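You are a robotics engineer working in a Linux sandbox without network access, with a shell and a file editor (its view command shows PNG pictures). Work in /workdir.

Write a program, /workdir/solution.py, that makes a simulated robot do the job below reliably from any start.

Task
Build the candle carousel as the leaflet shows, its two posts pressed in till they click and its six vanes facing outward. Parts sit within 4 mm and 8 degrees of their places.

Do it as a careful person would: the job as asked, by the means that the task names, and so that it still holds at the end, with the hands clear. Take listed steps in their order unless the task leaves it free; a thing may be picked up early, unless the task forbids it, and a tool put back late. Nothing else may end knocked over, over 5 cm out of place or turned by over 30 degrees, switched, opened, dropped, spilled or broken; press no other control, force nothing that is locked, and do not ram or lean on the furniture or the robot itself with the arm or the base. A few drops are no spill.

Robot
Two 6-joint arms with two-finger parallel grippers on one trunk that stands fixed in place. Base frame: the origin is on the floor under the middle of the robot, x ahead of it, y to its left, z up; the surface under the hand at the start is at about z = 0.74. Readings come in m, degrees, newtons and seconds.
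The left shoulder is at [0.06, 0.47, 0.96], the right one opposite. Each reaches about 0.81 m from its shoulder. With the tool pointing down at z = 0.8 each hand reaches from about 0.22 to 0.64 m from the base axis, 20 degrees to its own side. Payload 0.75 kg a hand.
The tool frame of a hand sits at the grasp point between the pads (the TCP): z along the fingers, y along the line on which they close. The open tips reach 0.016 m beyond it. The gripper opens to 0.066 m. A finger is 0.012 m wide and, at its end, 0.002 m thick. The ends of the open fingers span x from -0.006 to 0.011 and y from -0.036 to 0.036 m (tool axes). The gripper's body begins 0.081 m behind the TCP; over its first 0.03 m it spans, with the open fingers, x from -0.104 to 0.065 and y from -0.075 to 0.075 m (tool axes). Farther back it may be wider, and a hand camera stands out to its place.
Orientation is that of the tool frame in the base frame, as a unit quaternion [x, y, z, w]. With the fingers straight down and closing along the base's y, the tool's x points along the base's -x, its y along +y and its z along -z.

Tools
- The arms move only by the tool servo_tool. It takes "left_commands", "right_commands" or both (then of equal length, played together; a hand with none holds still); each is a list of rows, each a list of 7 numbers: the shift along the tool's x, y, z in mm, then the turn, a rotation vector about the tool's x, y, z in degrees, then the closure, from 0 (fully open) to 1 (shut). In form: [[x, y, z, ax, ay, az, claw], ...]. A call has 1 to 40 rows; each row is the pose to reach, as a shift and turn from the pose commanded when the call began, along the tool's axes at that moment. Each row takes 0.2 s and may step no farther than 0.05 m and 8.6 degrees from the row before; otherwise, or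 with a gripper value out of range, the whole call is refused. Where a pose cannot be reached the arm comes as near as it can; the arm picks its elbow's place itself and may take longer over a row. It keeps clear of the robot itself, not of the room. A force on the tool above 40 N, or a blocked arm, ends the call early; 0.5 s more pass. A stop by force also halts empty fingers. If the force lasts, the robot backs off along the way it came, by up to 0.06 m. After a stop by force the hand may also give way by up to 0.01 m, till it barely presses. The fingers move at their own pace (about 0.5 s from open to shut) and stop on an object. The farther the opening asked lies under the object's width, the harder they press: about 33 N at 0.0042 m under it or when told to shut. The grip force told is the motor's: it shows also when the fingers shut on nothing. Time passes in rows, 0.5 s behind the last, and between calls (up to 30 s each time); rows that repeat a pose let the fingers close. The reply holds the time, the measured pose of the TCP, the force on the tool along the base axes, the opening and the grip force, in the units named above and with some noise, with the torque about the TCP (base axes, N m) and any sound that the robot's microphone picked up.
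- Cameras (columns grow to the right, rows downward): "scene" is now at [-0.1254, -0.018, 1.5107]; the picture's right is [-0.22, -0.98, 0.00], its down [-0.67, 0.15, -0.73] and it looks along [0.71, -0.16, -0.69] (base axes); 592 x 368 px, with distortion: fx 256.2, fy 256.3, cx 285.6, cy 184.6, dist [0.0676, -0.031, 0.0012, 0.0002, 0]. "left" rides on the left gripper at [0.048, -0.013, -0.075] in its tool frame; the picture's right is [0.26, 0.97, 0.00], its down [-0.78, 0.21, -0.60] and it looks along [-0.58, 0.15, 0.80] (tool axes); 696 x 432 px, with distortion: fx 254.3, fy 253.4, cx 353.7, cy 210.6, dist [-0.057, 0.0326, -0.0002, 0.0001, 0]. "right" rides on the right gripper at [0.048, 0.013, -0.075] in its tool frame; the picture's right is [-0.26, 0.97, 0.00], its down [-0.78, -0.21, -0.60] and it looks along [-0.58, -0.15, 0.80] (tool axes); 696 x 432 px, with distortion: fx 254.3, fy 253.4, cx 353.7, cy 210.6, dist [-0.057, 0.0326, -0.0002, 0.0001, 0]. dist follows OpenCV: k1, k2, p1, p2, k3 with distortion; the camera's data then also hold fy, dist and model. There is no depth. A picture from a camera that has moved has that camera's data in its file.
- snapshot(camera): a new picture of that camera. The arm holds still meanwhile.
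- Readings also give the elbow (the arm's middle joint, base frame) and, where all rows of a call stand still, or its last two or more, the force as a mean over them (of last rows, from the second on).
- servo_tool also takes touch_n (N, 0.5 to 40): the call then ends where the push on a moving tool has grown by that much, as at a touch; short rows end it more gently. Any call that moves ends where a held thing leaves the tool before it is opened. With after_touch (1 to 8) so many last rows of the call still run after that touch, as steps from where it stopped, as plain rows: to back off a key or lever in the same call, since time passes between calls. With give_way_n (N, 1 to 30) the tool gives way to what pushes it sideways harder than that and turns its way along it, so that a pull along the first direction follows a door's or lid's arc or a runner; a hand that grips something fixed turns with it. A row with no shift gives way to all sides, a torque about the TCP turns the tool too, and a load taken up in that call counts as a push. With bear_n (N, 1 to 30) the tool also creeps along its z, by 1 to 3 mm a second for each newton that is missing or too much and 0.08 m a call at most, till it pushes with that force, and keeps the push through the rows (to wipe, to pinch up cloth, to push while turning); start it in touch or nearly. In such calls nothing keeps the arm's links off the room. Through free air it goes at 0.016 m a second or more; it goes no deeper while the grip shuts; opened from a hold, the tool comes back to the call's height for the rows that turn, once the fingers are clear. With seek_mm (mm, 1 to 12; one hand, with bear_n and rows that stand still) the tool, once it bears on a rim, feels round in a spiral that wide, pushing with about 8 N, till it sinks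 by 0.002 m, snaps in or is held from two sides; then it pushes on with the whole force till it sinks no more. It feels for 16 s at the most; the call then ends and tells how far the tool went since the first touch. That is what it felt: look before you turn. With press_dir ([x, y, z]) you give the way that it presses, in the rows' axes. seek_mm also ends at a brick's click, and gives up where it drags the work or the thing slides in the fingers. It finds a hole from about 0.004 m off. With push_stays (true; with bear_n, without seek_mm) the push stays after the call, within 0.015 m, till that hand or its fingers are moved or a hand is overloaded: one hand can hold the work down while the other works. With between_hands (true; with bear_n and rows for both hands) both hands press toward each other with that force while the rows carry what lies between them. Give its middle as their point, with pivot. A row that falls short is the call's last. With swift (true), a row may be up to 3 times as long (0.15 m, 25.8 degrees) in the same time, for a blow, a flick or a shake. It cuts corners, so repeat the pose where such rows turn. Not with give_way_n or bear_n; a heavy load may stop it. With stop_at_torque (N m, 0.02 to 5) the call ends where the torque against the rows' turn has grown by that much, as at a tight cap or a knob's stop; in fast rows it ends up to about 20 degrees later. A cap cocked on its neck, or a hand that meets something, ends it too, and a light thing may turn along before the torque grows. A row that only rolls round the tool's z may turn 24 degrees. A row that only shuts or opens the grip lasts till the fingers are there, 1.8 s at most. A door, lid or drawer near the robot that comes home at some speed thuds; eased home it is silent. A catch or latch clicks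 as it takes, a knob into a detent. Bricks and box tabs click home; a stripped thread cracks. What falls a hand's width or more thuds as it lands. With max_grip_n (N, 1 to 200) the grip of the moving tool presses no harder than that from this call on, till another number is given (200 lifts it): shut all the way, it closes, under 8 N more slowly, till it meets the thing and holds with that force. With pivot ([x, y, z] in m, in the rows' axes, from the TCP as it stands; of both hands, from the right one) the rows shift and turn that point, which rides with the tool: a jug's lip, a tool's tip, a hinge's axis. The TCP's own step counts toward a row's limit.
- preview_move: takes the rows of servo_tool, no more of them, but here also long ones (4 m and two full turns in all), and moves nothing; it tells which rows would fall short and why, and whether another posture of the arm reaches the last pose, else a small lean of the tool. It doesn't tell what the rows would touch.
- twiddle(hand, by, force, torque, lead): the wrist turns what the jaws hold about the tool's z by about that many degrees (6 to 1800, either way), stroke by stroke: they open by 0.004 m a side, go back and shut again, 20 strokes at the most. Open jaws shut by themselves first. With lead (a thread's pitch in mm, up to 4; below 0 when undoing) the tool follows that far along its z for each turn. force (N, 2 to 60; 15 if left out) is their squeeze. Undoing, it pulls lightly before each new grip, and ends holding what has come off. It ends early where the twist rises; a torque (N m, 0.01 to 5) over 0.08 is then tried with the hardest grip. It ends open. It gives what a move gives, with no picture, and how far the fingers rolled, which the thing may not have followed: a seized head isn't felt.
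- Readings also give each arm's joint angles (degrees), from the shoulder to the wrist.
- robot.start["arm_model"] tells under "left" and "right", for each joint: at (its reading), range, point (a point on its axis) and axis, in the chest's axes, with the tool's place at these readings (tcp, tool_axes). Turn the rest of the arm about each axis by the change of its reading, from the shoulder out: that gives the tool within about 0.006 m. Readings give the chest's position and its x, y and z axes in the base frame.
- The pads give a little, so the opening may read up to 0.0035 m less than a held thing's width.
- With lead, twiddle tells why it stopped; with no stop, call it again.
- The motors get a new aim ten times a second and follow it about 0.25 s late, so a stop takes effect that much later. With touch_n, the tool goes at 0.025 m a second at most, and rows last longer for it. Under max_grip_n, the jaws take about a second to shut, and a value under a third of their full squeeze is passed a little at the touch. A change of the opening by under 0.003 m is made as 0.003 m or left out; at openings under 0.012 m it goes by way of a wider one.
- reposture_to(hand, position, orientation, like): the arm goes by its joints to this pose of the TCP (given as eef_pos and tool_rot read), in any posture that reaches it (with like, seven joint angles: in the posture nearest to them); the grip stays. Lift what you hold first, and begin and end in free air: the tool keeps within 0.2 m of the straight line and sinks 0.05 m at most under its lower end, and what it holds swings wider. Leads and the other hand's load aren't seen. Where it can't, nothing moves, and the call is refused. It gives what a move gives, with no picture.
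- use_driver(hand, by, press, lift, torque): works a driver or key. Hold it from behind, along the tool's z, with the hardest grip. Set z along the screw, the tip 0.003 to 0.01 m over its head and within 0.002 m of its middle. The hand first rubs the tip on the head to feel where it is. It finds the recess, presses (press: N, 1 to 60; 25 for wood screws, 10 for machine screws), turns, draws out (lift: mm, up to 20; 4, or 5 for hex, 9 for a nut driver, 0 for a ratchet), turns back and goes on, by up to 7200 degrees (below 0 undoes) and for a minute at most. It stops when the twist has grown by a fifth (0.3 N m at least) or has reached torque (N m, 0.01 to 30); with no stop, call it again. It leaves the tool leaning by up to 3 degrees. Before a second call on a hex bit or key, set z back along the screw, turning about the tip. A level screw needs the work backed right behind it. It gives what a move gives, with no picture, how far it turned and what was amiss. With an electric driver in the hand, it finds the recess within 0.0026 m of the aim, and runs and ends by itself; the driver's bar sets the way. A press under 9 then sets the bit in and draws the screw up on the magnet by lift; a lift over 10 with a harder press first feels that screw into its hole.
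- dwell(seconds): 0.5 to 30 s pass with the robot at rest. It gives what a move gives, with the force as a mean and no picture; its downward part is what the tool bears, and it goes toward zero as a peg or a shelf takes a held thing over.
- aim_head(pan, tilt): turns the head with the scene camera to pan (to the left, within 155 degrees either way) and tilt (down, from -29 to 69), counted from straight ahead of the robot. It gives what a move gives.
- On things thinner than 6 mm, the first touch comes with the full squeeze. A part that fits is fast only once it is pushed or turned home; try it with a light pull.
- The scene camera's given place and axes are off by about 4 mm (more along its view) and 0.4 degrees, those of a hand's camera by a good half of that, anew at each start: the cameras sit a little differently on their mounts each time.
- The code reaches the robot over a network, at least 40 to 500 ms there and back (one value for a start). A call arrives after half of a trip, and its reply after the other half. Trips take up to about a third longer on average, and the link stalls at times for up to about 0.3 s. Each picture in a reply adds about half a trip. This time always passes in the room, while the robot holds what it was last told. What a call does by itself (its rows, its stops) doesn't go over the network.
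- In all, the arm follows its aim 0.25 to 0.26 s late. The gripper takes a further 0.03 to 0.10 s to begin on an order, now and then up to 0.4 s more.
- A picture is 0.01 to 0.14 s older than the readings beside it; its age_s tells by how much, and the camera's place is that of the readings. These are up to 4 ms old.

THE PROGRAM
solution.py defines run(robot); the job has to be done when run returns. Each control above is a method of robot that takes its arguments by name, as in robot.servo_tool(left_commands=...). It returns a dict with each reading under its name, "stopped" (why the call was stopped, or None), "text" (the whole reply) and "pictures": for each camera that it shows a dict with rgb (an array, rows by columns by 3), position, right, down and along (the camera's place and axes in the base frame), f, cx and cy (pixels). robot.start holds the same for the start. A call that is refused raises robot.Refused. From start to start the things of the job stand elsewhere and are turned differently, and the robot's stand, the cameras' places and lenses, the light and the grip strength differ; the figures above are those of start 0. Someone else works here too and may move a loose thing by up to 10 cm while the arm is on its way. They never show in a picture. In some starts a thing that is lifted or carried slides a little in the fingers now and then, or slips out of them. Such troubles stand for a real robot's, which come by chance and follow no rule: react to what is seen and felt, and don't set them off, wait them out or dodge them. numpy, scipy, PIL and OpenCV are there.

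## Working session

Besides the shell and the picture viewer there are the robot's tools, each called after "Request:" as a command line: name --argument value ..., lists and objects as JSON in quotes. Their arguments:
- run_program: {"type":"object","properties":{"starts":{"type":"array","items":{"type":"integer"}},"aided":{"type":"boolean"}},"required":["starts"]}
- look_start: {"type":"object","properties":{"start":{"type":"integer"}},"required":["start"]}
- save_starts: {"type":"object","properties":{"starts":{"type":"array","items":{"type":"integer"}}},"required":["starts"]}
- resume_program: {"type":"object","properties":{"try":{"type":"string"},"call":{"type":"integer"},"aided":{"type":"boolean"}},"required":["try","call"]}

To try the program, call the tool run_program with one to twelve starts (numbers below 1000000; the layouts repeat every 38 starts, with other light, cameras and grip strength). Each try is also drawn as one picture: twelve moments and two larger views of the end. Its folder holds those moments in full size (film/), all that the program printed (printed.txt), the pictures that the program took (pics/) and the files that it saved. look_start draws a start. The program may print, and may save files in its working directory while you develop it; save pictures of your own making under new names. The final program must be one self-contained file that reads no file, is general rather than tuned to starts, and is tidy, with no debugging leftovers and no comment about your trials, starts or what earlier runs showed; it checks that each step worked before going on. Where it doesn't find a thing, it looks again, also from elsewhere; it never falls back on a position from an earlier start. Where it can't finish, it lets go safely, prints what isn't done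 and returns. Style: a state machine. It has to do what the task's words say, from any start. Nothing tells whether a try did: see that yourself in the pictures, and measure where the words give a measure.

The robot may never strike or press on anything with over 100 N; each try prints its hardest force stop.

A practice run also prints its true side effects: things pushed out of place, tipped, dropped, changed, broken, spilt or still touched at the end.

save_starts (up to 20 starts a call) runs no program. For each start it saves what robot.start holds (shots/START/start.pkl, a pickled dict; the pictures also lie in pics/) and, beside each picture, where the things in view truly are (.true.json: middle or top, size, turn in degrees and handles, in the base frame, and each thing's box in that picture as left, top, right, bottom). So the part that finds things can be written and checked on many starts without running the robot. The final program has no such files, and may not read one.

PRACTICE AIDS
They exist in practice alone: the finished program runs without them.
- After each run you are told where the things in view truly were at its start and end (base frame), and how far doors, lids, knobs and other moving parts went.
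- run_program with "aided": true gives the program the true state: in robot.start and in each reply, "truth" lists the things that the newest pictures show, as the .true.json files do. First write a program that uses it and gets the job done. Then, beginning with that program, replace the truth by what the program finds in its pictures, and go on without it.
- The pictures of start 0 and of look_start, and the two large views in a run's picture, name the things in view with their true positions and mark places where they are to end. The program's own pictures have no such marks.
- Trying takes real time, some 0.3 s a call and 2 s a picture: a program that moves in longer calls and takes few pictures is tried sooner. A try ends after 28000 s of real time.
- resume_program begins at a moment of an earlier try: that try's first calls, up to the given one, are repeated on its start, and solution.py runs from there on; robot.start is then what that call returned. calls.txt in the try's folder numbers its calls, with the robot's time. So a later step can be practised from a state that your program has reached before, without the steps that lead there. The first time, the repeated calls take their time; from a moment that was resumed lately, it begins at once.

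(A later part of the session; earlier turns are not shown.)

```bash
cd /workdir; cat src/a_geom.py src/b_shape.py src/c_models.py
```

```text
import collections
import functools
import itertools

import cv2
import numpy as np
from scipy.spatial import ConvexHull
from scipy.spatial.transform import Rotation

# ----------------------------------------------------------------------------- poses

MM = 0.001
DEG = np.pi / 180
X, Y, Z = np.eye(3)
DOWN = np.diag([-1.0, 1.0, -1.0])


def turn(axis, angle=1.0):
    vector = np.multiply.outer(angle, axis)
    return Rotation.from_rotvec(vector.reshape(-1, 3)).as_matrix().reshape(*vector.shape, 3)


def turn_of(R):
    return Rotation.from_matrix(R.reshape(-1, 3, 3)).as_rotvec().reshape(R.shape[:-1])


def euler(order, *angles):
    return functools.reduce(np.matmul, (turn(np.eye(3)["XYZ".index(k)], a) for k, a in zip(order, angles)))


def pose(R=np.eye(3), p=(0, 0, 0)):
    R, p = np.asarray(R, float), np.asarray(p, float)
    T = np.zeros(np.broadcast_shapes(R.shape[:-2], p.shape[:-1]) + (4, 4))
    T[..., :3, :3], T[..., :3, 3], T[..., 3, 3] = R, p, 1
    return T


def inv(T):
    R = np.swapaxes(T[..., :3, :3], -1, -2)
    return pose(R, -(R @ T[..., :3, 3:])[..., 0])


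def apply(T, P):
    """Carries a point, or rows of points, by one pose or a stack of them."""
    P = np.asarray(P, float)
    if P.ndim == 1:
        return T[..., :3, :3] @ P + T[..., :3, 3]
    return P @ np.swapaxes(T[..., :3, :3], -1, -2) + T[..., None, :3, 3]


def shifted(T, d):
    return pose(T[..., :3, :3], T[..., :3, 3] + d)


def nudged(T, d):
    """Shifts a pose by d[:3] and turns it by d[3:] about its own origin, in outer axes."""
    return pose(turn(d[..., 3:]) @ T[..., :3, :3], T[..., :3, 3] + d[..., :3])


def gap(T, T0):
    """The nudge that leads from T0 to T."""
    turned = turn_of(T[..., :3, :3] @ np.swapaxes(T0[..., :3, :3], -1, -2))
    return np.concatenate([T[..., :3, 3] - T0[..., :3, 3], turned], -1)


def about(point, R):
    return pose(R, point - R @ point)


def norm(v):
    return np.linalg.norm(v, axis=-1)


def unit(v):
    return v / np.maximum(norm(v), 1e-12)[..., None]


def angle(a, b):
    return np.arccos(np.clip(np.sum(unit(a) * unit(b), -1), -1, 1))


def yaw_of(T):
    return np.arctan2(T[..., 1, 0], T[..., 0, 0])


def wrapped(value, period):
    return (value + period / 2) % period - period / 2


def aligning(a, b):
    """The least turn that lays direction a on direction b."""
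    return turn(unit(np.cross(a, b)) * angle(a, b))


# ----------------------------------------------------------------------------- shapes

COMPASS = unit(np.array([d for d in itertools.product((-1.0, 0.0, 1.0), repeat=3) if any(d)]))


class Shape:
    """A rigid thing made of convex solids, with the edges that a camera sees. Built in mm."""

    def __init__(self, step):
        self.step = step
        self.solids, self.hulls = [], []
        self.edges = np.zeros((0, 13))  # point, tangent, the two faces' normals, weight
        self.limbs = np.zeros((0, 7))   # axis x and y, radius, height, normal (r, z), side

    def solid(self, corners):
        corners = np.asarray(corners, float) * MM
        hull = ConvexHull(corners)
        planes = hull.equations[np.unique(hull.equations.round(5), axis=0, return_index=True)[1]]
        bevels = np.c_[COMPASS, -(corners @ COMPASS.T).max(0)][(COMPASS @ planes[:, :3].T).max(1) < 0.95]
        self.solids.append((planes, np.vstack([planes, bevels]), corners.min(0), corners.max(0)))
        self.hulls.append((hull, self.step * MM))

    def _edge(self, P, tangent, n1, n2, weight=1.0):
        rows = [np.broadcast_to(v, P.shape) for v in (P * MM, unit(tangent), n1, n2)]
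        self.edges = np.vstack([self.edges, np.c_[(*rows, np.full(len(P), weight))]])

    def _count(self, length, least=1):
        return max(least, int(length / self.step + 0.43))

    def line(self, a, b, n1=Z, n2=-Z, weight=1.0, least=1):
        a, b = np.array(a, float), np.array(b, float)
        n = self._count(norm(b - a), least)
        self._edge(a + np.outer((np.arange(n) + 0.5) / n, b - a), b - a, n1, n2, weight)

    def ring(self, r, z, at=(0, 0), n1=(0, 1), n2=(0, 1), weight=1.0):
        n = self._count(2 * np.pi * r, 12)
        out = turn(Z, (np.arange(n) + 0.5) * 2 * np.pi / n)[:, :, 0]
        self._edge(out * r + [*at, z], np.cross(Z, out), out * n1[0] + Z * n1[1], out * n2[0] + Z * n2[1], weight)

    def square(self, side, z, at, spin=0.0, weight=1.0):
        P = np.array([[1, 1, 0], [-1, 1, 0], [-1, -1, 0], [1, -1, 0]]) * side / 2 @ turn(Z, spin).T + [*at, z]
        for a, b in zip(P, np.roll(P, -1, 0)):
            self.line(a, b, Z, Z, weight, least=2)

    def prism(self, outline, z0, z1, R=np.eye(3), p=(0, 0, 0), hidden=(), weight=1.0):
        """A convex, anticlockwise outline drawn out from z0 to z1, then turned and shifted."""
        lo, hi = (np.c_[outline, np.full(len(outline), z)] @ R.T + p for z in (z0, z1))
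        up, ahead = R[:, 2], np.roll(lo, -1, 0) - lo
        sides = unit(np.cross(ahead, up))
        self.solid(np.vstack([lo, hi]))
        for i, side in enumerate(sides):
            for face, normal in ((lo, -up), (hi, up)):
                if i not in hidden and not (face is hi and "top" in hidden):
                    self.line(face[i], face[i] + ahead[i], side, normal, weight)
            if side @ sides[i - 1] < 0.5 and i not in hidden and (i - 1) % len(lo) not in hidden:
                self.line(lo[i], hi[i], side, sides[i - 1], weight)

    def box(self, x0, x1, y0, y1, z0, z1, **more):
        self.prism([(x0, y0), (x1, y0), (x1, y1), (x0, y1)], z0, z1, **more)

    def lathe(self, profile, at=(0, 0), weight=1.0):
        """A turned body from its (radius, height) profile, listed from the bottom up."""
        profile = np.array(profile, float)
        steps = np.diff(profile, axis=0)
        normals = unit(np.c_[steps[:, 1], -steps[:, 0]])
        for i, (a, b) in enumerate(zip(profile, profile[1:])):
            if b[1] > a[1] + 0.01:
                sides = 12 if a[0] < 12 else 24
                out = turn(Z, np.arange(sides) * 2 * np.pi / sides)[:, :, 0]
                self.solid(np.vstack([out * r + [*at, z] for r, z in (a, b)]))
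                n = self._count(norm(b - a))
                for k, side in itertools.product(range(n), (-1, 1)):
                    point = np.r_[at, a + (b - a) * (k + 0.5) / n] * MM
                    self.limbs = np.vstack([self.limbs, np.r_[point, normals[i], side]])
            if i and normals[i - 1] @ normals[i] < 0.9 and steps[i - 1] @ normals[i] > 0:
                self.ring(a[0], a[1], at, normals[i - 1], normals[i], weight)

    def done(self):
        self.corners = np.vstack([hull.points for hull, _ in self.hulls])
        self.low, self.high = self.corners.min(0), self.corners.max(0)
        self.middle = (self.low + self.high) / 2
        self.radius = norm(self.corners - self.middle).max()
        return self

    def skin(self):
        """Points spread over the surface, about one step apart."""
        spread = [self.corners]
        for hull, step in self.hulls:
            dense = []
            for a, b, c in hull.points[hull.simplices]:
                n = int(2 * max(norm(b - a), norm(c - a), norm(c - b)) / step) + 1
                u, v = (np.array(np.triu_indices(n + 1)) / n)[..., None]
                dense.append(a + u * (b - a) + (1 - v) * (c - a))
            dense = np.vstack(dense)
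            dense = dense[np.argsort(-norm(dense - dense.mean(0)))]
            spread.append(dense[np.unique(np.floor(dense / step), axis=0, return_index=True)[1]])
        spread = np.vstack(spread)
        return spread[self.distance(spread, 0.01) > -1.5 * MM]

    def distance(self, P, far):
        """How far points lie outside (below nil: inside), up to `far`."""
        least = np.full(len(P), far)
        close = np.flatnonzero(np.all((P > self.low - far) & (P < self.high + far), 1))
        P = P[close]
        for _, planes, low, high in self.solids if len(P) else ():
            near = np.all((P > low - far) & (P < high + far), 1)
            least[close[near]] = np.minimum(least[close[near]], (P[near] @ planes[:, :3].T + planes[:, 3]).max(1))
        return least

    def outline(self, eye):
        """Edge points that face an eye: places, tangents, weights and outward normals (nil on creases)."""
        P, tangent, n1, n2 = (self.edges[:, i:i + 3] for i in (0, 3, 6, 9))
        sight = unit(eye - P)
        f1, f2 = np.sum(n1 * sight, 1), np.sum(n2 * sight, 1)
        rim = np.minimum(f1, f2) < 0
        crease = np.where(np.sum(n1 * n2, 1) > 0.99, 1.0, 0.4) * (np.minimum(f1, f2) > 0.15)
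        weight = self.edges[:, 12] * np.where(rim, np.maximum(f1, f2) > 0, crease)
        out = (n1 + n2) * rim[:, None]
        if len(self.limbs):
            ax, ay, r, z, nr, nz, side = self.limbs.T
            cos = (r - nz * (eye[2] - z) / nr) / np.maximum(np.hypot(eye[0] - ax, eye[1] - ay), 1e-6)
            phi = np.arctan2(eye[1] - ay, eye[0] - ax) + side * np.arccos(np.clip(cos, -1, 1))
            c, s = np.cos(phi), np.sin(phi)
            P = np.vstack([P, np.c_[ax + r * c, ay + r * s, z]])
            tangent = np.vstack([tangent, np.c_[-nz * c, -nz * s, nr]])
            out = np.vstack([out, np.c_[nr * c, nr * s, nz]])
            weight = np.r_[weight, np.abs(cos) < 0.95]
        return P, tangent, weight, out

    def hides(self, P, eye, grow=-0.3 * MM):
        """Which points this shape hides from the eye (both in its own frame)."""
        hidden = np.zeros(len(P), bool)
        ray = P - eye
        length2 = np.maximum(np.sum(ray * ray, 1), 1e-12)

        def passing(middle, radius):
            t = np.clip(ray @ (middle - eye) / length2, 0, 1)
            return np.flatnonzero(~hidden & (norm(eye - middle + ray * t[:, None]) < radius + max(grow, 0)))

        for planes, _, low, high in self.solids if len(passing(self.middle, self.radius)) else ():
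            near = passing((low + high) / 2, norm(high - low) / 2)
            if len(near):
                at_point = P[near] @ planes[:, :3].T + planes[:, 3] - grow
                at_eye = planes[:, :3] @ eye + planes[:, 3] - grow
                t = at_point / np.where(at_point == at_eye, 1e-12, at_point - at_eye)
                enter = np.where(at_point > 0, np.where(at_eye > 0, 2, t), 0).max(1)
                leave = np.where((at_point <= 0) & (at_eye > 0), t, 1).min(1)
                hidden[near] = enter < leave
        return hidden


# ----------------------------------------------------------------------------- the kit
# The world frame lies on the mat under the middle of the base, x toward the leaflet. Sizes in mm.

MAT_HEIGHT = 0.749
MAT = (-200, 359, -350, 350)
MAT_THICK = 9
BASE_TOP = 17
RECESSES = [(x, y) for x in (58.15, -58.15) for y in (40.7, -40.7)]
POST_HOLES = [(0, 72), (0, -72)]
TREE_HOLES = [(29, 0), (-29, 0)]
DISC_TOP = 25.6
VANE_RING = 33
HUB_TOP = 15.2
BLADE = turn(X, 27.8 * DEG)
BLADE_HEIGHT = 26


COUNTS = dict(tealight=4, post=2, rotor=1, tree=2, bridge=1, hub=1, vane=6)
PERIODS = dict(rotor=180 * DEG, hub=60 * DEG)  # the parts that spin, and the turns after which they look the same
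RACKED = {  # where the racks hold parts: x, y, z and the turn in degrees
    "post": [(100, 320, 4, 0), (100, 270, 4, 0)],
    "tree": [(100, 215, 9, 0), (100, 165, 9, 0)],
    "rotor": [(-5, 290, 0, 0)],
    "bridge": [(110, -225, 12, 0)],
    "vane": [(x, y, 0.5, spin) for x in (-140, -25) for y in (-150, -215, -280) for spin in (0, 90, 180, 270)],
}


def base_shape():
    s = turned_shape(5, (96.3, 0), (96.3, BASE_TOP))
    for radius, holes in ((20.2, RECESSES), (3.9, POST_HOLES), (2.9, [(0, 0)])):
        for at in holes:
            s.ring(radius, BASE_TOP, at)
    return s


def bench_shape(s):
    """Adds the racks, the mat and the leaflet to a shape."""
    for x in (-140, -25):
        s.box(x - 12.1, x + 12.1, -305, -125, 0, 15.6)
        for y in (-150, -215, -280):
            s.square(7.2, 15.6, (x, y))
    s.box(84.1, 116.3, 140, 345, 0, 15.5)
    s.box(-35, 25, 250, 330, 0, 17.6)
    for y in (-175, -275):
        s.box(90.3, 130, y - 5.9, y + 5.9, 0, 11.6)
    s.step = 10
    s.box(*MAT, -MAT_THICK, 0)
    s.box(0, 3, -210, 210, 0, 300, R=turn(Y, 30 * DEG), p=(156.9, 0, 5.5))
    return s.done()


def corners(x0, x1, y0, y1, *heights):
    return list(itertools.product((x0, x1), (y0, y1), heights))


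def blocks(*solids):
    s = Shape(50)
    for solid in solids:
        s.solid(solid)
    return s.done()


def turned_shape(step, *profile):
    s = Shape(step)
    s.lathe([(0, profile[0][1]), *profile, (0, profile[-1][1])])
    return s


def rotor_shape():
    s = turned_shape(4, (2.9, 0), (2.9, 18.4), (42.9, 18.4), (42.9, DISC_TOP), (7, DISC_TOP), (7, 99.6), (2.9, 99.6),
                     (2.9, 159.2))
    for at in TREE_HOLES:
        s.ring(2.9, DISC_TOP, at)
    return s


def post_shape():
    grooves = [(r, z + dz) for z in (26.7, 102.3) for r, dz in ((8, -2.5), (6.3, 0), (8, 2.5))]
    return turned_shape(3, (3.9, 0), (3.9, 11.8), (8, 11.8), *grooves, (8, 117.2), (3.9, 117.2), (3.9, 128.5))


def tree_shape():
    return turned_shape(2, (2.85, 0), (2.85, 6.7), (11.8, 6.7), (10.7, 19), (9.8, 20.1), (8, 31.3), (7, 32.4),
                        (6, 41.7), (0.4, 51.7))


def bridge_shape():
    s = Shape(4)
    s.box(-12.05, 12.05, -85, 85, 0, 8.8)
    for radius, at in ((3.4, (0, 0)), (4.1, POST_HOLES[0]), (4.1, POST_HOLES[1])):
        s.ring(radius, 8.8, at)
    return s


def hub_shape():
    s = turned_shape(3.5, (42.6, 0), (42.6, HUB_TOP), (9.6, HUB_TOP), (9.6, 33.2), (5.9, 38))
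    for spin in np.arange(6) * 60 * DEG:
        s.square(7.3, HUB_TOP, VANE_RING * turn(Z, spin)[:2, 0], spin)
    return s


def vane_shape():
    s = Shape(2.5)
    s.box(-3.4, 3.4, -3.4, 3.4, 0, 15.1, hidden=("top",))
    s.box(-5.75, 5.75, -5.75, 5.75, 15.1, 35)
    half = [(5.75, 5.2), (56.7, 18), (61.6, 17.6), (65.8, 14.6), (68, 10.2)]
    s.prism([(x, -w) for x, w in half] + half[::-1], -1.3, 1.3, BLADE, (0, 0, BLADE_HEIGHT), hidden=(9,))
    return s


KIT, BENCH = bench_shape(base_shape()), bench_shape(Shape(5))
KIT_ITEMS = blocks(*(hull.points / MM for hull, _ in KIT.hulls if hull.points[:, 2].max() > 0))
LEAFLET = blocks(corners(157, 340, -212, 212, 0) + corners(307, 340, -212, 212, 265))
ROOM = blocks(corners(-245, 500, -900, 900, -60, -MAT_THICK), corners(-100, 500, -900, -440, -MAT_THICK, 60),
              LEAFLET.corners / MM)           # the table, whatever lies beside the mat, and the leaflet's stand
HAZE = blocks(corners(-245, 300, -450, 450, 0, 165))  # where parts not yet found may stand
SHAPES = {
    "base": base_shape().done(),
    "tealight": turned_shape(3, (18.9, 0), (19, 15.7)).done(),
    "post": post_shape().done(),
    "rotor": rotor_shape().done(),
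    "tree": tree_shape().done(),
    "bridge": bridge_shape().done(),
    "hub": hub_shape().done(),
    "vane": vane_shape().done(),
}


# ----------------------------------------------------------------------------- the robot's shape

def finger_shape():
    """The finger on the tool's +y side, shut."""
    cuts = [corners(-3.5, 7.5, 0.2, 2, 16), corners(-10.5, 10.5, 1.4, 9.5, 0), corners(-25.5, 16.5, 4, 26, -35),
            corners(-29, 25, 4.5, 29, -42) + corners(-32, 26, 5, 30, -52) + corners(-28, 21, 5.5, 30, -58),
            corners(-25, 19, 6, 30, -80)]
    s = Shape(0)
    for s.step, piece in ((2.5, cuts[0] + cuts[1]), (5, cuts[1] + cuts[2]), (10, cuts[2] + cuts[3]),
                          (14, corners(-25, 19, 5.5, 30, -58) + cuts[4])):
        s.solid(piece)
    return s


def mirrored(shape):
    s = Shape(0)
    for hull, step in shape.hulls:
        s.step = step / MM
        s.solid(hull.points * [1, -1, 1] / MM)
    return s


def palm_shape():
    """The rail, the two cameras and the wrist."""
    s = Shape(14)
    s.solid(corners(-34, 20, -77, 77, -78, -106))
    s.solid(corners(15, 64, -27, 27, -69, -93))
    s.solid(corners(-104, -62, -24, 24, -90, -132) + corners(-62, -34, -24, 24, -104, -126))
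    s.step = 22
    s.solid(corners(-38, 30, -32, 32, -106, -215))
    return s


FINGERS = finger_shape().done(), mirrored(finger_shape()).done()
PALM = palm_shape().done()
UPPER_ARM = turned_shape(35, (55, 0), (50, 340)).done()
FOREARM = turned_shape(25, (45, -30), (36, 320)).done()
DECK = blocks(corners(-300, 130, -600, 600, 0, 835))
```

```bash
cd /workdir; cat src/d_view.py src/dd_find.py
```

```text
# ----------------------------------------------------------------------------- pictures

BINS = 8


class Frame:
    """A pose that a fit may change, held to `prior` by the 6 x 6 matrix `hold`; None fixes it."""

    def __init__(self, T, hold=None):
        self.T, self.prior, self.hold = T.copy(), T.copy(), hold


class Body(Frame):
    """A shape at a pose; it hides what lies behind it or within `halo` of that."""

    def __init__(self, shape, T, hold=None, halo=-0.3 * MM):
        super().__init__(T, hold)
        self.shape, self.halo = shape, halo


def holding(shift, spin, R=np.eye(3), lever=(0, 0, 0)):
    """The hold for a pose known to `shift` mm, at `lever` from its origin, and to `spin` degrees.

    Each is one number, or three along the axes of R.
    """
    spread = np.r_[np.ones(3) * shift * MM, np.ones(3) * spin * DEG]
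    hold = np.kron(np.eye(2), R.T)
    hold[:3, 3:] = R.T @ np.cross(np.eye(3), lever).T
    return hold / spread[:, None]


def camera_pose(picture):
    axes = np.array([picture["right"], picture["down"], picture["along"]]).T
    return pose(Rotation.from_matrix(axes).as_matrix(), picture["position"])


def direction_bin(normal):
    return np.rint(np.arctan2(normal[..., 1], normal[..., 0]) * BINS / np.pi).astype(int) % BINS


def grid(*spans):
    """All combinations of values, each given as (half its range, its step)."""
    return np.array(list(itertools.product(*(np.arange(-half, half + step / 2, step) for half, step in spans))))


class View(Frame):
    """A picture freed of its distortion, with the camera's pose and the strength of its edges."""

    def __init__(self, picture, T=None, hold=None, arm=None):
        super().__init__(camera_pose(picture) if T is None else T, hold)
        self.arm = arm
        self.f = np.array([picture["f"], picture.get("fy", picture["f"])])
        self.c = np.array([picture["cx"], picture["cy"]])
        K = np.array([[self.f[0], 0, self.c[0]], [0, self.f[1], self.c[1]], [0, 0, 1]])
        self.size = np.array(picture["rgb"].shape[1::-1])
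        u, v = cv2.initUndistortRectifyMap(K, np.array(picture.get("dist", np.zeros(5)), float), None, K,
                                           tuple(self.size), cv2.CV_32FC1)
        self.rgb = cv2.remap(np.ascontiguousarray(picture["rgb"]), u, v, cv2.INTER_CUBIC, None, cv2.BORDER_REPLICATE)
        self.free = (u > 2) & (v > 2) & (u < self.size[0] - 3) & (v < self.size[1] - 3)
        self.soft = cv2.GaussianBlur(np.sqrt(self.rgb.astype(np.float32) + 10), (0, 0), 0.8)
        self.screens = []  # the robot's own parts as they stood

    def project(self, P, T=None):
        """Pixels and depths of points, for this camera's pose or others."""
        Q = apply(inv(self.T if T is None else T), P)
        return Q[..., :2] / np.maximum(Q[..., 2:], 1e-3) * self.f + self.c, Q[..., 2]

    def rays(self, uv):
        xy = (np.asarray(uv, float) - self.c) / self.f
        return unit(np.concatenate([xy, np.ones_like(xy[..., :1])], -1)) @ self.T[:3, :3].T

    def on_level(self, uv, z):
        ray = self.rays(uv)
        return self.T[:3, 3] + ray * ((z - self.T[2, 3]) / np.minimum(ray[..., 2], -1e-3))[..., None]

    def at(self, layer, uv, outside=0):
        u, v = np.rint(uv[..., 0]).astype(int), np.rint(uv[..., 1]).astype(int)
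        inside = (u >= 0) & (v >= 0) & (u < self.size[0]) & (v < self.size[1])
        return np.where(inside, layer[v * inside, u * inside], outside)

    def strength(self, slack):
        """For each of BINS directions, how sure (to 255) an edge across it lies within `slack` pixels."""
        gx, gy = (cv2.Sobel(self.soft, cv2.CV_32F, *d, scale=1 / 8) for d in ((1, 0), (0, 1)))
        xx, yy, xy = (cv2.GaussianBlur((a * b).mean(2), (0, 0), 0.7) for a, b in ((gx, gx), (gy, gy), (gx, gy)))
        size = np.sqrt(np.hypot(xx - yy, 2 * xy))
        floor = 0.03 + 2.5 * np.median(size[self.free])
        sure = 255 * size ** 2 / (size ** 2 + floor ** 2) * size / (cv2.dilate(size, np.ones((5, 5))) + 1e-6)
        twice = np.arctan2(2 * xy, xx - yy)
        layers = ((sure * np.maximum(np.cos(twice - 2 * np.pi * k / BINS), 0) ** 2).astype(np.uint8) for k in range(BINS))
        disc = cv2.getStructuringElement(cv2.MORPH_ELLIPSE, (2 * slack + 1,) * 2)
        return np.array([cv2.GaussianBlur(cv2.dilate(layer, disc), (0, 0), 0.6 * slack) for layer in layers])

    def best_camera(self, body, cameras, slack):
        """The one among camera poses under which a body's edges best meet the picture's."""
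        P, tangent, weight = (values[::2] for values in self.edges_of(body)[1:])
        layers, direction = self.strength(slack), direction_bin(self.normals(P, tangent)[1])
        layers[:, ~self.free] = 64
        layers = np.pad(layers, ((0, 0), (1, 1), (1, 1)), constant_values=64)
        scores = []
        for some in np.array_split(cameras, 1 + len(cameras) // 500):
            u, v = np.moveaxis(np.clip(np.rint(self.project(P, some)[0]), -1, self.size).astype(int) + 1, -1, 0)
            scores.append(layers[direction, v, u] @ weight)
        return cameras[np.argmax(np.concatenate(scores))]

    def normals(self, P, tangent, T=None):
        uv, depth = self.project(P, T)
        along = self.project(P + tangent * 1e-4, T)[0] - uv
        return uv, unit(along[..., ::-1] * [1, -1]), depth, norm(along) * depth / (1e-4 * self.f[0])

    def edges_of(self, body, others=()):
        """The body's edge points that show here: their numbers, places, tangents and weights."""
        P, tangent, weight, _ = body.shape.outline(apply(inv(body.T), self.T[:3, 3]))
        P, tangent = apply(body.T, P), tangent @ body.T[:3, :3].T
        uv, _, depth, spread = self.normals(P, tangent)
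        keep = np.flatnonzero((weight > 0) & (depth > 0.02) & (spread > 0.25) & self.at(self.free, uv, False))
        keep = keep[self.shows(P[keep], [body] + [other for other in others if other is not body])]
        return keep, P[keep], tangent[keep], weight[keep]

    def shows(self, P, others=()):
        """Which points neither the robot nor the other bodies hide."""
        clear = np.ones(len(P), bool)
        for other in (*self.screens, *others):
            back = inv(other.T)
            clear[clear] = ~other.shape.hides(apply(back, P[clear]), apply(back, self.T[:3, 3]), other.halo)
        return clear

    def covered(self, bodies, grow=0):
        """The pixels that bodies cover."""
        mask = np.zeros(self.free.shape, np.uint8)
        for body in bodies:
            for hull, _ in body.shape.hulls:
                Q = apply(inv(self.T) @ body.T, hull.points)
                front, behind = Q[Q[:, 2] > 0.005], Q[Q[:, 2] <= 0.005]
                if len(front):
                    cut = front[:, None] + (behind - front[:, None]) * ((front[:, None, 2:] - 0.005)
                                                                        / (front[:, None, 2:] - behind[:, 2:]))
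                    Q = np.vstack([front, cut.reshape(-1, 3)])
                    cv2.fillConvexPoly(mask, cv2.convexHull((Q[:, :2] / Q[:, 2:] * self.f + self.c).astype(np.int32)), 1)
        return cv2.dilate(mask, np.ones((2 * grow + 1,) * 2)) > 0

    def find_edges(self, uv, normal, reach):
        """For each pixel, how far along its normal the likeliest edge lies, and how sure that is."""
        n = int(reach) + 2
        steps = np.arange(-n, n + 1, dtype=float)
        line = uv[:, None] + normal[:, None] * steps[:, None]
        side = (normal[:, ::-1] * [1, -1])[:, None]
        profile = sum(cv2.remap(self.soft, (line + k * side).astype(np.float32), None, cv2.INTER_LINEAR, None,
                                cv2.BORDER_REPLICATE) for k in (-1.5, 0, 1.5)) / 3
        slope = np.sqrt(np.mean((profile[:, 2:] - profile[:, :-2]) ** 2, 2)) / 2
        before, size, after = slope[:, :-2], slope[:, 1:-1], slope[:, 2:]
        place = steps[2:-2] + np.clip(0.5 * (after - before) / np.maximum(2 * size - before - after, 1e-6), -1, 1)
        sure = size ** 2 / (size ** 2 + 0.1 ** 2) * (size >= before) * (size > after)
        sure = sure * self.at(self.free, line[:, 2:-2], False)
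        best = np.argmax(sure * size ** 0.3 * np.exp(-0.5 * (place / (0.6 * reach)) ** 2), 1)
        rows = np.arange(len(uv))
        return place[rows, best], sure[rows, best]

    def pull(self, P, normal):
        """How many pixels along its normal each point moves per metre of shift."""
        Q = apply(inv(self.T), P)
        g = normal * self.f / Q[:, 2:]
        return np.c_[g, -np.sum(g * Q[:, :2], 1) / Q[:, 2]] @ self.T[:3, :3].T


def fit(views, bodies, others=(), reaches=(6, 4, 3, 2, 2), riders=(), noise=2.0):
    """Moves the free views and bodies till the edges of the bodies, and of what rides on them, lie on the pictures'."""
    free = [frame for frame in (*views, *bodies) if frame.hold is not None]
    slot = {id(frame): slice(6 * i, 6 * i + 6) for i, frame in enumerate(free)}
    for reach in reaches:
        matches = []
        for rider in riders:
            rider.T = rider.parent.T @ rider.local
        for view, shown in itertools.product(views, (*bodies, *riders)):
            body = shown.parent if shown in riders else shown
            if view.hold is not None or body.hold is not None:
                _, P, tangent, weight = view.edges_of(shown, (*bodies, *others))
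                if len(P):
                    uv, normal = view.normals(P, tangent)[:2]
                    offset, sure = view.find_edges(uv, normal, reach)
                    matches.append((view, body, apply(inv(body.T), P), normal, np.sum(uv * normal, 1) + offset,
                                    weight * sure))
        for _ in range(3):
            H, g = np.zeros((6 * len(free),) * 2), np.zeros(6 * len(free))
            for frame in free:
                s = slot[id(frame)]
                H[s, s] = frame.hold.T @ frame.hold
                g[s] = H[s, s] @ gap(frame.prior, frame.T)
            for view, body, local, normal, goal, weight in matches:
                P = apply(body.T, local)
                miss = goal - np.sum(view.project(P)[0] * normal, 1)
                w = weight / (1 + (miss / (0.3 * reach)) ** 2) / noise ** 2
                pull = view.pull(P, normal)
                parts = [(slot[id(frame)], sign * np.c_[pull, np.cross(P - frame.T[:3, 3], pull)])
                         for frame, sign in ((view, -1), (body, 1)) if frame.hold is not None]
                for s, J in parts:
                    g[s] += J.T @ (w * miss)
                    for s2, J2 in parts:
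                        H[s, s2] += (J.T * w) @ J2
            step = np.linalg.solve(H, g)
            for frame in free:
                frame.T = nudged(frame.T, step[slot[id(frame)]])
    spread = np.linalg.inv(H)
    for frame in free:
        frame.spread = spread[slot[id(frame)], slot[id(frame)]]


def agreement(views, body, others=(), within=1.2):
    """The share of a body's visible edge points that lie on edges of the pictures, and their number."""
    hits = count = 0.0
    for view in views:
        _, P, tangent, weight = view.edges_of(body, others)
        if len(P):
            offset, sure = view.find_edges(*view.normals(P, tangent)[:2], 2)
            hits += np.sum(weight * sure * (np.abs(offset) < within))
            count += weight.sum()
    return hits / max(count, 1), count


# ----------------------------------------------------------------------------- finding parts

UNSEEN = 0.3   # the edge strength counted where a picture shows nothing
BORDER = 64
SIGHTS = unit(np.random.default_rng(0).normal(size=(250, 3)))
PALE, DARK = ((-0.14, -0.1, 4.6), (0.22, 0.5, 6)), ((0.12, 0.1, 3.8), (0.55, 1.2, 5.45))
RED, GREEN = ((0.25, -0.2, 4), (2, 0.22, 6)), ((-0.9, 0.35, 3.8), (-0.2, 1.4, 6))
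# For each kind: its colour as ranges of log(r/g), log(g/b) and log(brightness), and points that show it.
COLOURS = {
    "base": (DARK, [(x, y, 17) for x in (-25, 25) for y in (-50, 0, 50)]),
    "tealight": (RED, [(x, y, 15) for x in (-9, 9) for y in (-9, 9)]),
    "post": (PALE, [(0, 0, z) for z in (18, 50, 80, 110)]),
    "rotor": (PALE, [(x, y, 22) for x in (-22, 22) for y in (-22, 22)]),
    "tree": (GREEN, [(0, 0, z) for z in (11, 19, 27, 35)]),
    "bridge": (DARK, [(0, y, 4) for y in (-55, -20, 20, 55)]),
    "hub": (DARK, [(x, y, 10) for x in (-18, 18) for y in (-18, 18)]),
    "vane": (PALE, [(0, 0, 22), (22, 0, 26), (42, 0, 26), (58, 0, 26)]),
}


def attitudes(kind):
    """The ways a loose part may stand, lie or lean."""
    if kind in ("vane", "bridge"):
        ways = itertools.product(range(0, 360, 9), (-18, -6, 6, 18, 30), range(0, 360, 20)) if kind == "vane" else \
            itertools.product(range(0, 180, 4), (0, 90, 180), (-10, -5, 0, 5, 10))
        return euler("ZYX", *np.array(list(ways)).T * DEG)
    tilts = dict(tealight=(0, 15, 30, 90), hub=(0, 12, 24, 150, 180), rotor=(0, 10, 20, 27, 35, 100, 108),
                 post=(0, 76, 83, 90), tree=(0, 25, 90, 105, 120))[kind]
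    step = 5 * MM / SHAPES[kind].radius
    return np.vstack([euler("ZY", np.linspace(0, 2 * np.pi, 1 + int(2 * np.pi * np.sin(tilt) / step), False), tilt)
                      for tilt in np.array(tilts) * DEG])


@functools.cache
def sketches(kind):
    """A few edge points, with their tangents, that show from each of SIGHTS."""
    shape, found = SHAPES[kind], []
    for sight in SIGHTS:
        eye = shape.middle + 0.3 * sight
        P, tangent, weight, out = shape.outline(eye)
        keep = (weight > 0) & (norm(out) > 0) & (np.abs(tangent @ sight) < 0.9) & ~shape.hides(P, eye)
        keep = np.flatnonzero(keep)
        chosen = [keep[0]]
        while len(chosen) < 32:
            chosen.append(keep[norm(np.cross(P[keep, None] - P[chosen], sight)).min(1).argmax()])
        found.append([P[chosen], tangent[chosen]])
    return np.array(found)


def tint_of(soft):
    return 2 * np.log(soft) @ np.array([[1, 0, 1 / 3], [-1, 1, 1 / 3], [0, -1, 1 / 3]], np.float32)


class Evidence:
    """What one picture says for one kind of part: its edge strengths and where its colour shows."""

    def __init__(self, view, kind, known, slack):
        self.view, self.kind = view, kind
        (low, high), self.cores = COLOURS[kind][0], np.array(COLOURS[kind][1]) * MM
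        tint = tint_of(view.soft)
        colour = cv2.GaussianBlur(np.all((tint > low) & (tint < high), 2).astype(np.float32), (0, 0), slack)
        layers = np.concatenate([view.strength(slack), [colour * 255]]).astype(np.uint8)
        for body in known:
            P, tangent = view.edges_of(body)[1:3]
            ends = np.rint([view.project(P + side * tangent * body.shape.step * MM / 2)[0] for side in (-1, 1)])
            lines, direction = np.swapaxes(ends, 0, 1).astype(np.int32), direction_bin(view.normals(P, tangent)[1])
            for k, layer in enumerate(layers[:BINS]):
                explained = np.full(layer.shape, 255, np.uint8)
                cv2.polylines(explained, lines[(direction - k + 1) % BINS < 3], False, UNSEEN * 255, 2 * slack + 3)
                np.minimum(layer, explained, layer)
        layers[:, ~view.free | view.covered([*view.screens, Body(LEAFLET, np.eye(4))])] = UNSEEN * 255
        self.layers = np.pad(layers, ((0, 0), (BORDER, BORDER), (BORDER, BORDER)), constant_values=UNSEEN * 255)

    def colour(self, P):
        return self.view.at(self.layers[BINS, BORDER:, BORDER:], self.view.project(P)[0], UNSEEN * 255) / 255

    def marks(self, T):
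        """How well the holes in a part's top show at each pose; from 0 to 1."""
        edges = SHAPES[self.kind].edges
        P, tangent = np.hsplit(edges[np.sum(edges[:, 6:9] * edges[:, 9:12], 1) > 0.99, :6], 2)
        uv, normal = self.view.normals(apply(T, P), tangent @ np.swapaxes(T[:, :3, :3], 1, 2))[:2]
        u, v = np.moveaxis(np.rint(np.clip(uv, -1, self.view.size)).astype(int) + BORDER, -1, 0)
        return self.layers[direction_bin(normal), v, u].mean(1) / 255

    def score(self, T, shifts=np.zeros((1, 3))):
        """How well each pose (rows), moved by each small shift (columns), fits; from 0 to 1."""
        view, middle = self.view, SHAPES[self.kind].middle
        sight = np.argmax((apply(inv(T), view.T[:3, 3]) - middle) @ SIGHTS.T, 1)
        P, tangent = np.moveaxis(sketches(self.kind)[sight], 1, 0)
        uv, normal = view.normals(apply(T, P), tangent @ np.swapaxes(T[:, :3, :3], 1, 2))[:2]
        layer = np.c_[direction_bin(normal), np.full((len(T), len(self.cores)), BINS)]
        uv = np.clip(np.hstack([uv, view.project(apply(T, self.cores))[0]]), -BORDER / 2, view.size + BORDER / 2 - 2)
        centre = apply(T, middle).mean(0)
        moves = np.clip(view.project(centre + shifts)[0] - view.project(centre)[0], -BORDER / 2, BORDER / 2)
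        height, width = self.layers.shape[1:]
        places = (np.rint(uv + BORDER) @ [1, width] + layer * height * width).astype(np.int32)
        values = self.layers.ravel()[places.T[..., None] + (np.rint(moves) @ [1, width]).astype(np.int32)]
        edges, colour = values[:P.shape[1]].sum(0, np.uint16), values[P.shape[1]:].sum(0, np.uint16)
        return (0.7 * edges / P.shape[1] + 0.3 * colour / len(self.cores)) / 255


def floors(spot, radius):
    """The heights on which something near a spot may rest."""
    around = spot[:2] + grid((1, 0.5), (1, 0.5)) * radius
    tops = np.full(len(around), -MAT_THICK * MM)
    for _, _, low, high in KIT.solids[:-1]:
        tops[np.all((around > low[:2]) & (around < high[:2]), 1) & (tops < high[2])] = high[2]
    return np.unique(np.round(tops / 0.003)) * 0.003


def witnesses(views, spot, bodies, most):
    """The numbers of the nearest views that show a spot."""
    seeing = [i for i, view in enumerate(views) if view.project(spot)[1] > 0.04
              and view.at(view.free, view.project(spot)[0], False) and view.shows(spot[None], bodies)[0]]
    return sorted(seeing, key=lambda i: norm(views[i].T[:3, 3] - spot))[:most]


def guesses(kind, views, spots, bodies):
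    """Poses of a kind of part near some spots that fit the pictures roughly, the best first."""
    shape, R = SHAPES[kind], attitudes(kind)
    lowest = (shape.corners @ R[:, 2].T).min(0)
    resting = pose(R, -R @ shape.middle * [1, 1, 0] - np.outer(lowest, Z))
    shifts = grid((0.0175, 0.005), (0.0175, 0.005), (0, 1))
    rough, fine = (functools.cache(lambda i, slack=slack: Evidence(views[i], kind, bodies, slack)) for slack in (3, 1))
    found = []
    for spot in spots:
        seeing = witnesses(views, spot + Z * 0.02, bodies, 4)
        for floor in floors(spot, shape.radius) if seeing else ():
            around = spot + grid((0.028, 0.004), (0.028, 0.004), (0.012, 0.006)) + Z * (floor + 0.015)
            if np.mean([rough(i).colour(around) for i in seeing], 0).max() < 0.5:
                continue
            T = shifted(resting, spot + Z * floor)
            score = np.zeros((len(T), len(shifts)))
            for n, i in enumerate(seeing):
                score += rough(i).score(T, shifts)
                if n < len(seeing) - 1:
                    best = np.argsort(-score.max(1))[:max(len(T) // 3, 30)]
                    T, score = T[best], score[best]
            for k in np.argsort(-score.max(1))[:4]:
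                found.append((score[k].max() / (len(seeing) + 0.1), shifted(T[k], shifts[score[k].argmax()]), seeing))
    rough.cache_clear()
    chance = np.random.default_rng(0)
    better = []
    for _, T, seeing in sorted(found, key=lambda guess: -guess[0])[:20 + len(found) // 12]:
        for spread in (1.0, 0.7, 0.5, 0.3):
            tries = chance.normal(size=(40, 6)) * spread * np.r_[[0.003] * 3, [0.004 / shape.radius] * 3]
            tries = nudged(T @ pose(p=shape.middle), tries * (np.arange(40) > 0)[:, None]) @ pose(p=-shape.middle)
            score = sum(fine(i).score(tries)[:, 0] for i in seeing) / (len(seeing) + 0.1)
            T = tries[np.argmax(score)]
        better.append((score.max(), T))
    return sorted(better, key=lambda guess: -guess[0])


def verdict(part, views, bodies):
    """How well a part's edges and colour show where it is thought to be, from 0 to 1; and on how many points."""
    share, count = agreement(views, part, bodies)
    (low, high), cores = COLOURS[part.kind][0], apply(part.T, np.array(COLOURS[part.kind][1]) * MM)
    matches = []
    for view in views:
        uv = view.project(cores)[0]
        u, v = np.rint(uv[view.at(view.free, uv, False) & view.shows(cores, bodies)]).astype(int).T
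        tint = tint_of(view.soft[v, u])
        matches += list(np.all((tint > low) & (tint < high), -1))
    return share * (0.6 + 0.4 * (np.mean(matches) if matches else 0.7)), count


def distinct(kind, guessed, most):
    """The first of the guessed poses that differ from all before them."""
    kept = []
    for _, T in guessed:
        cores = apply(T, np.array(COLOURS[kind][1]) * MM if kind in ("vane", "post") else SHAPES[kind].middle[None])
        if len(kept) < most and all(norm(cores - other).max() > 0.006 or abs(T[:3, 2] @ T0[:3, 2]) < 0.95
                                    or T[2, 2] * T0[2, 2] < -0.1 for T0, other in kept):
            kept.append((T, cores))
    return [T for T, _ in kept]
```

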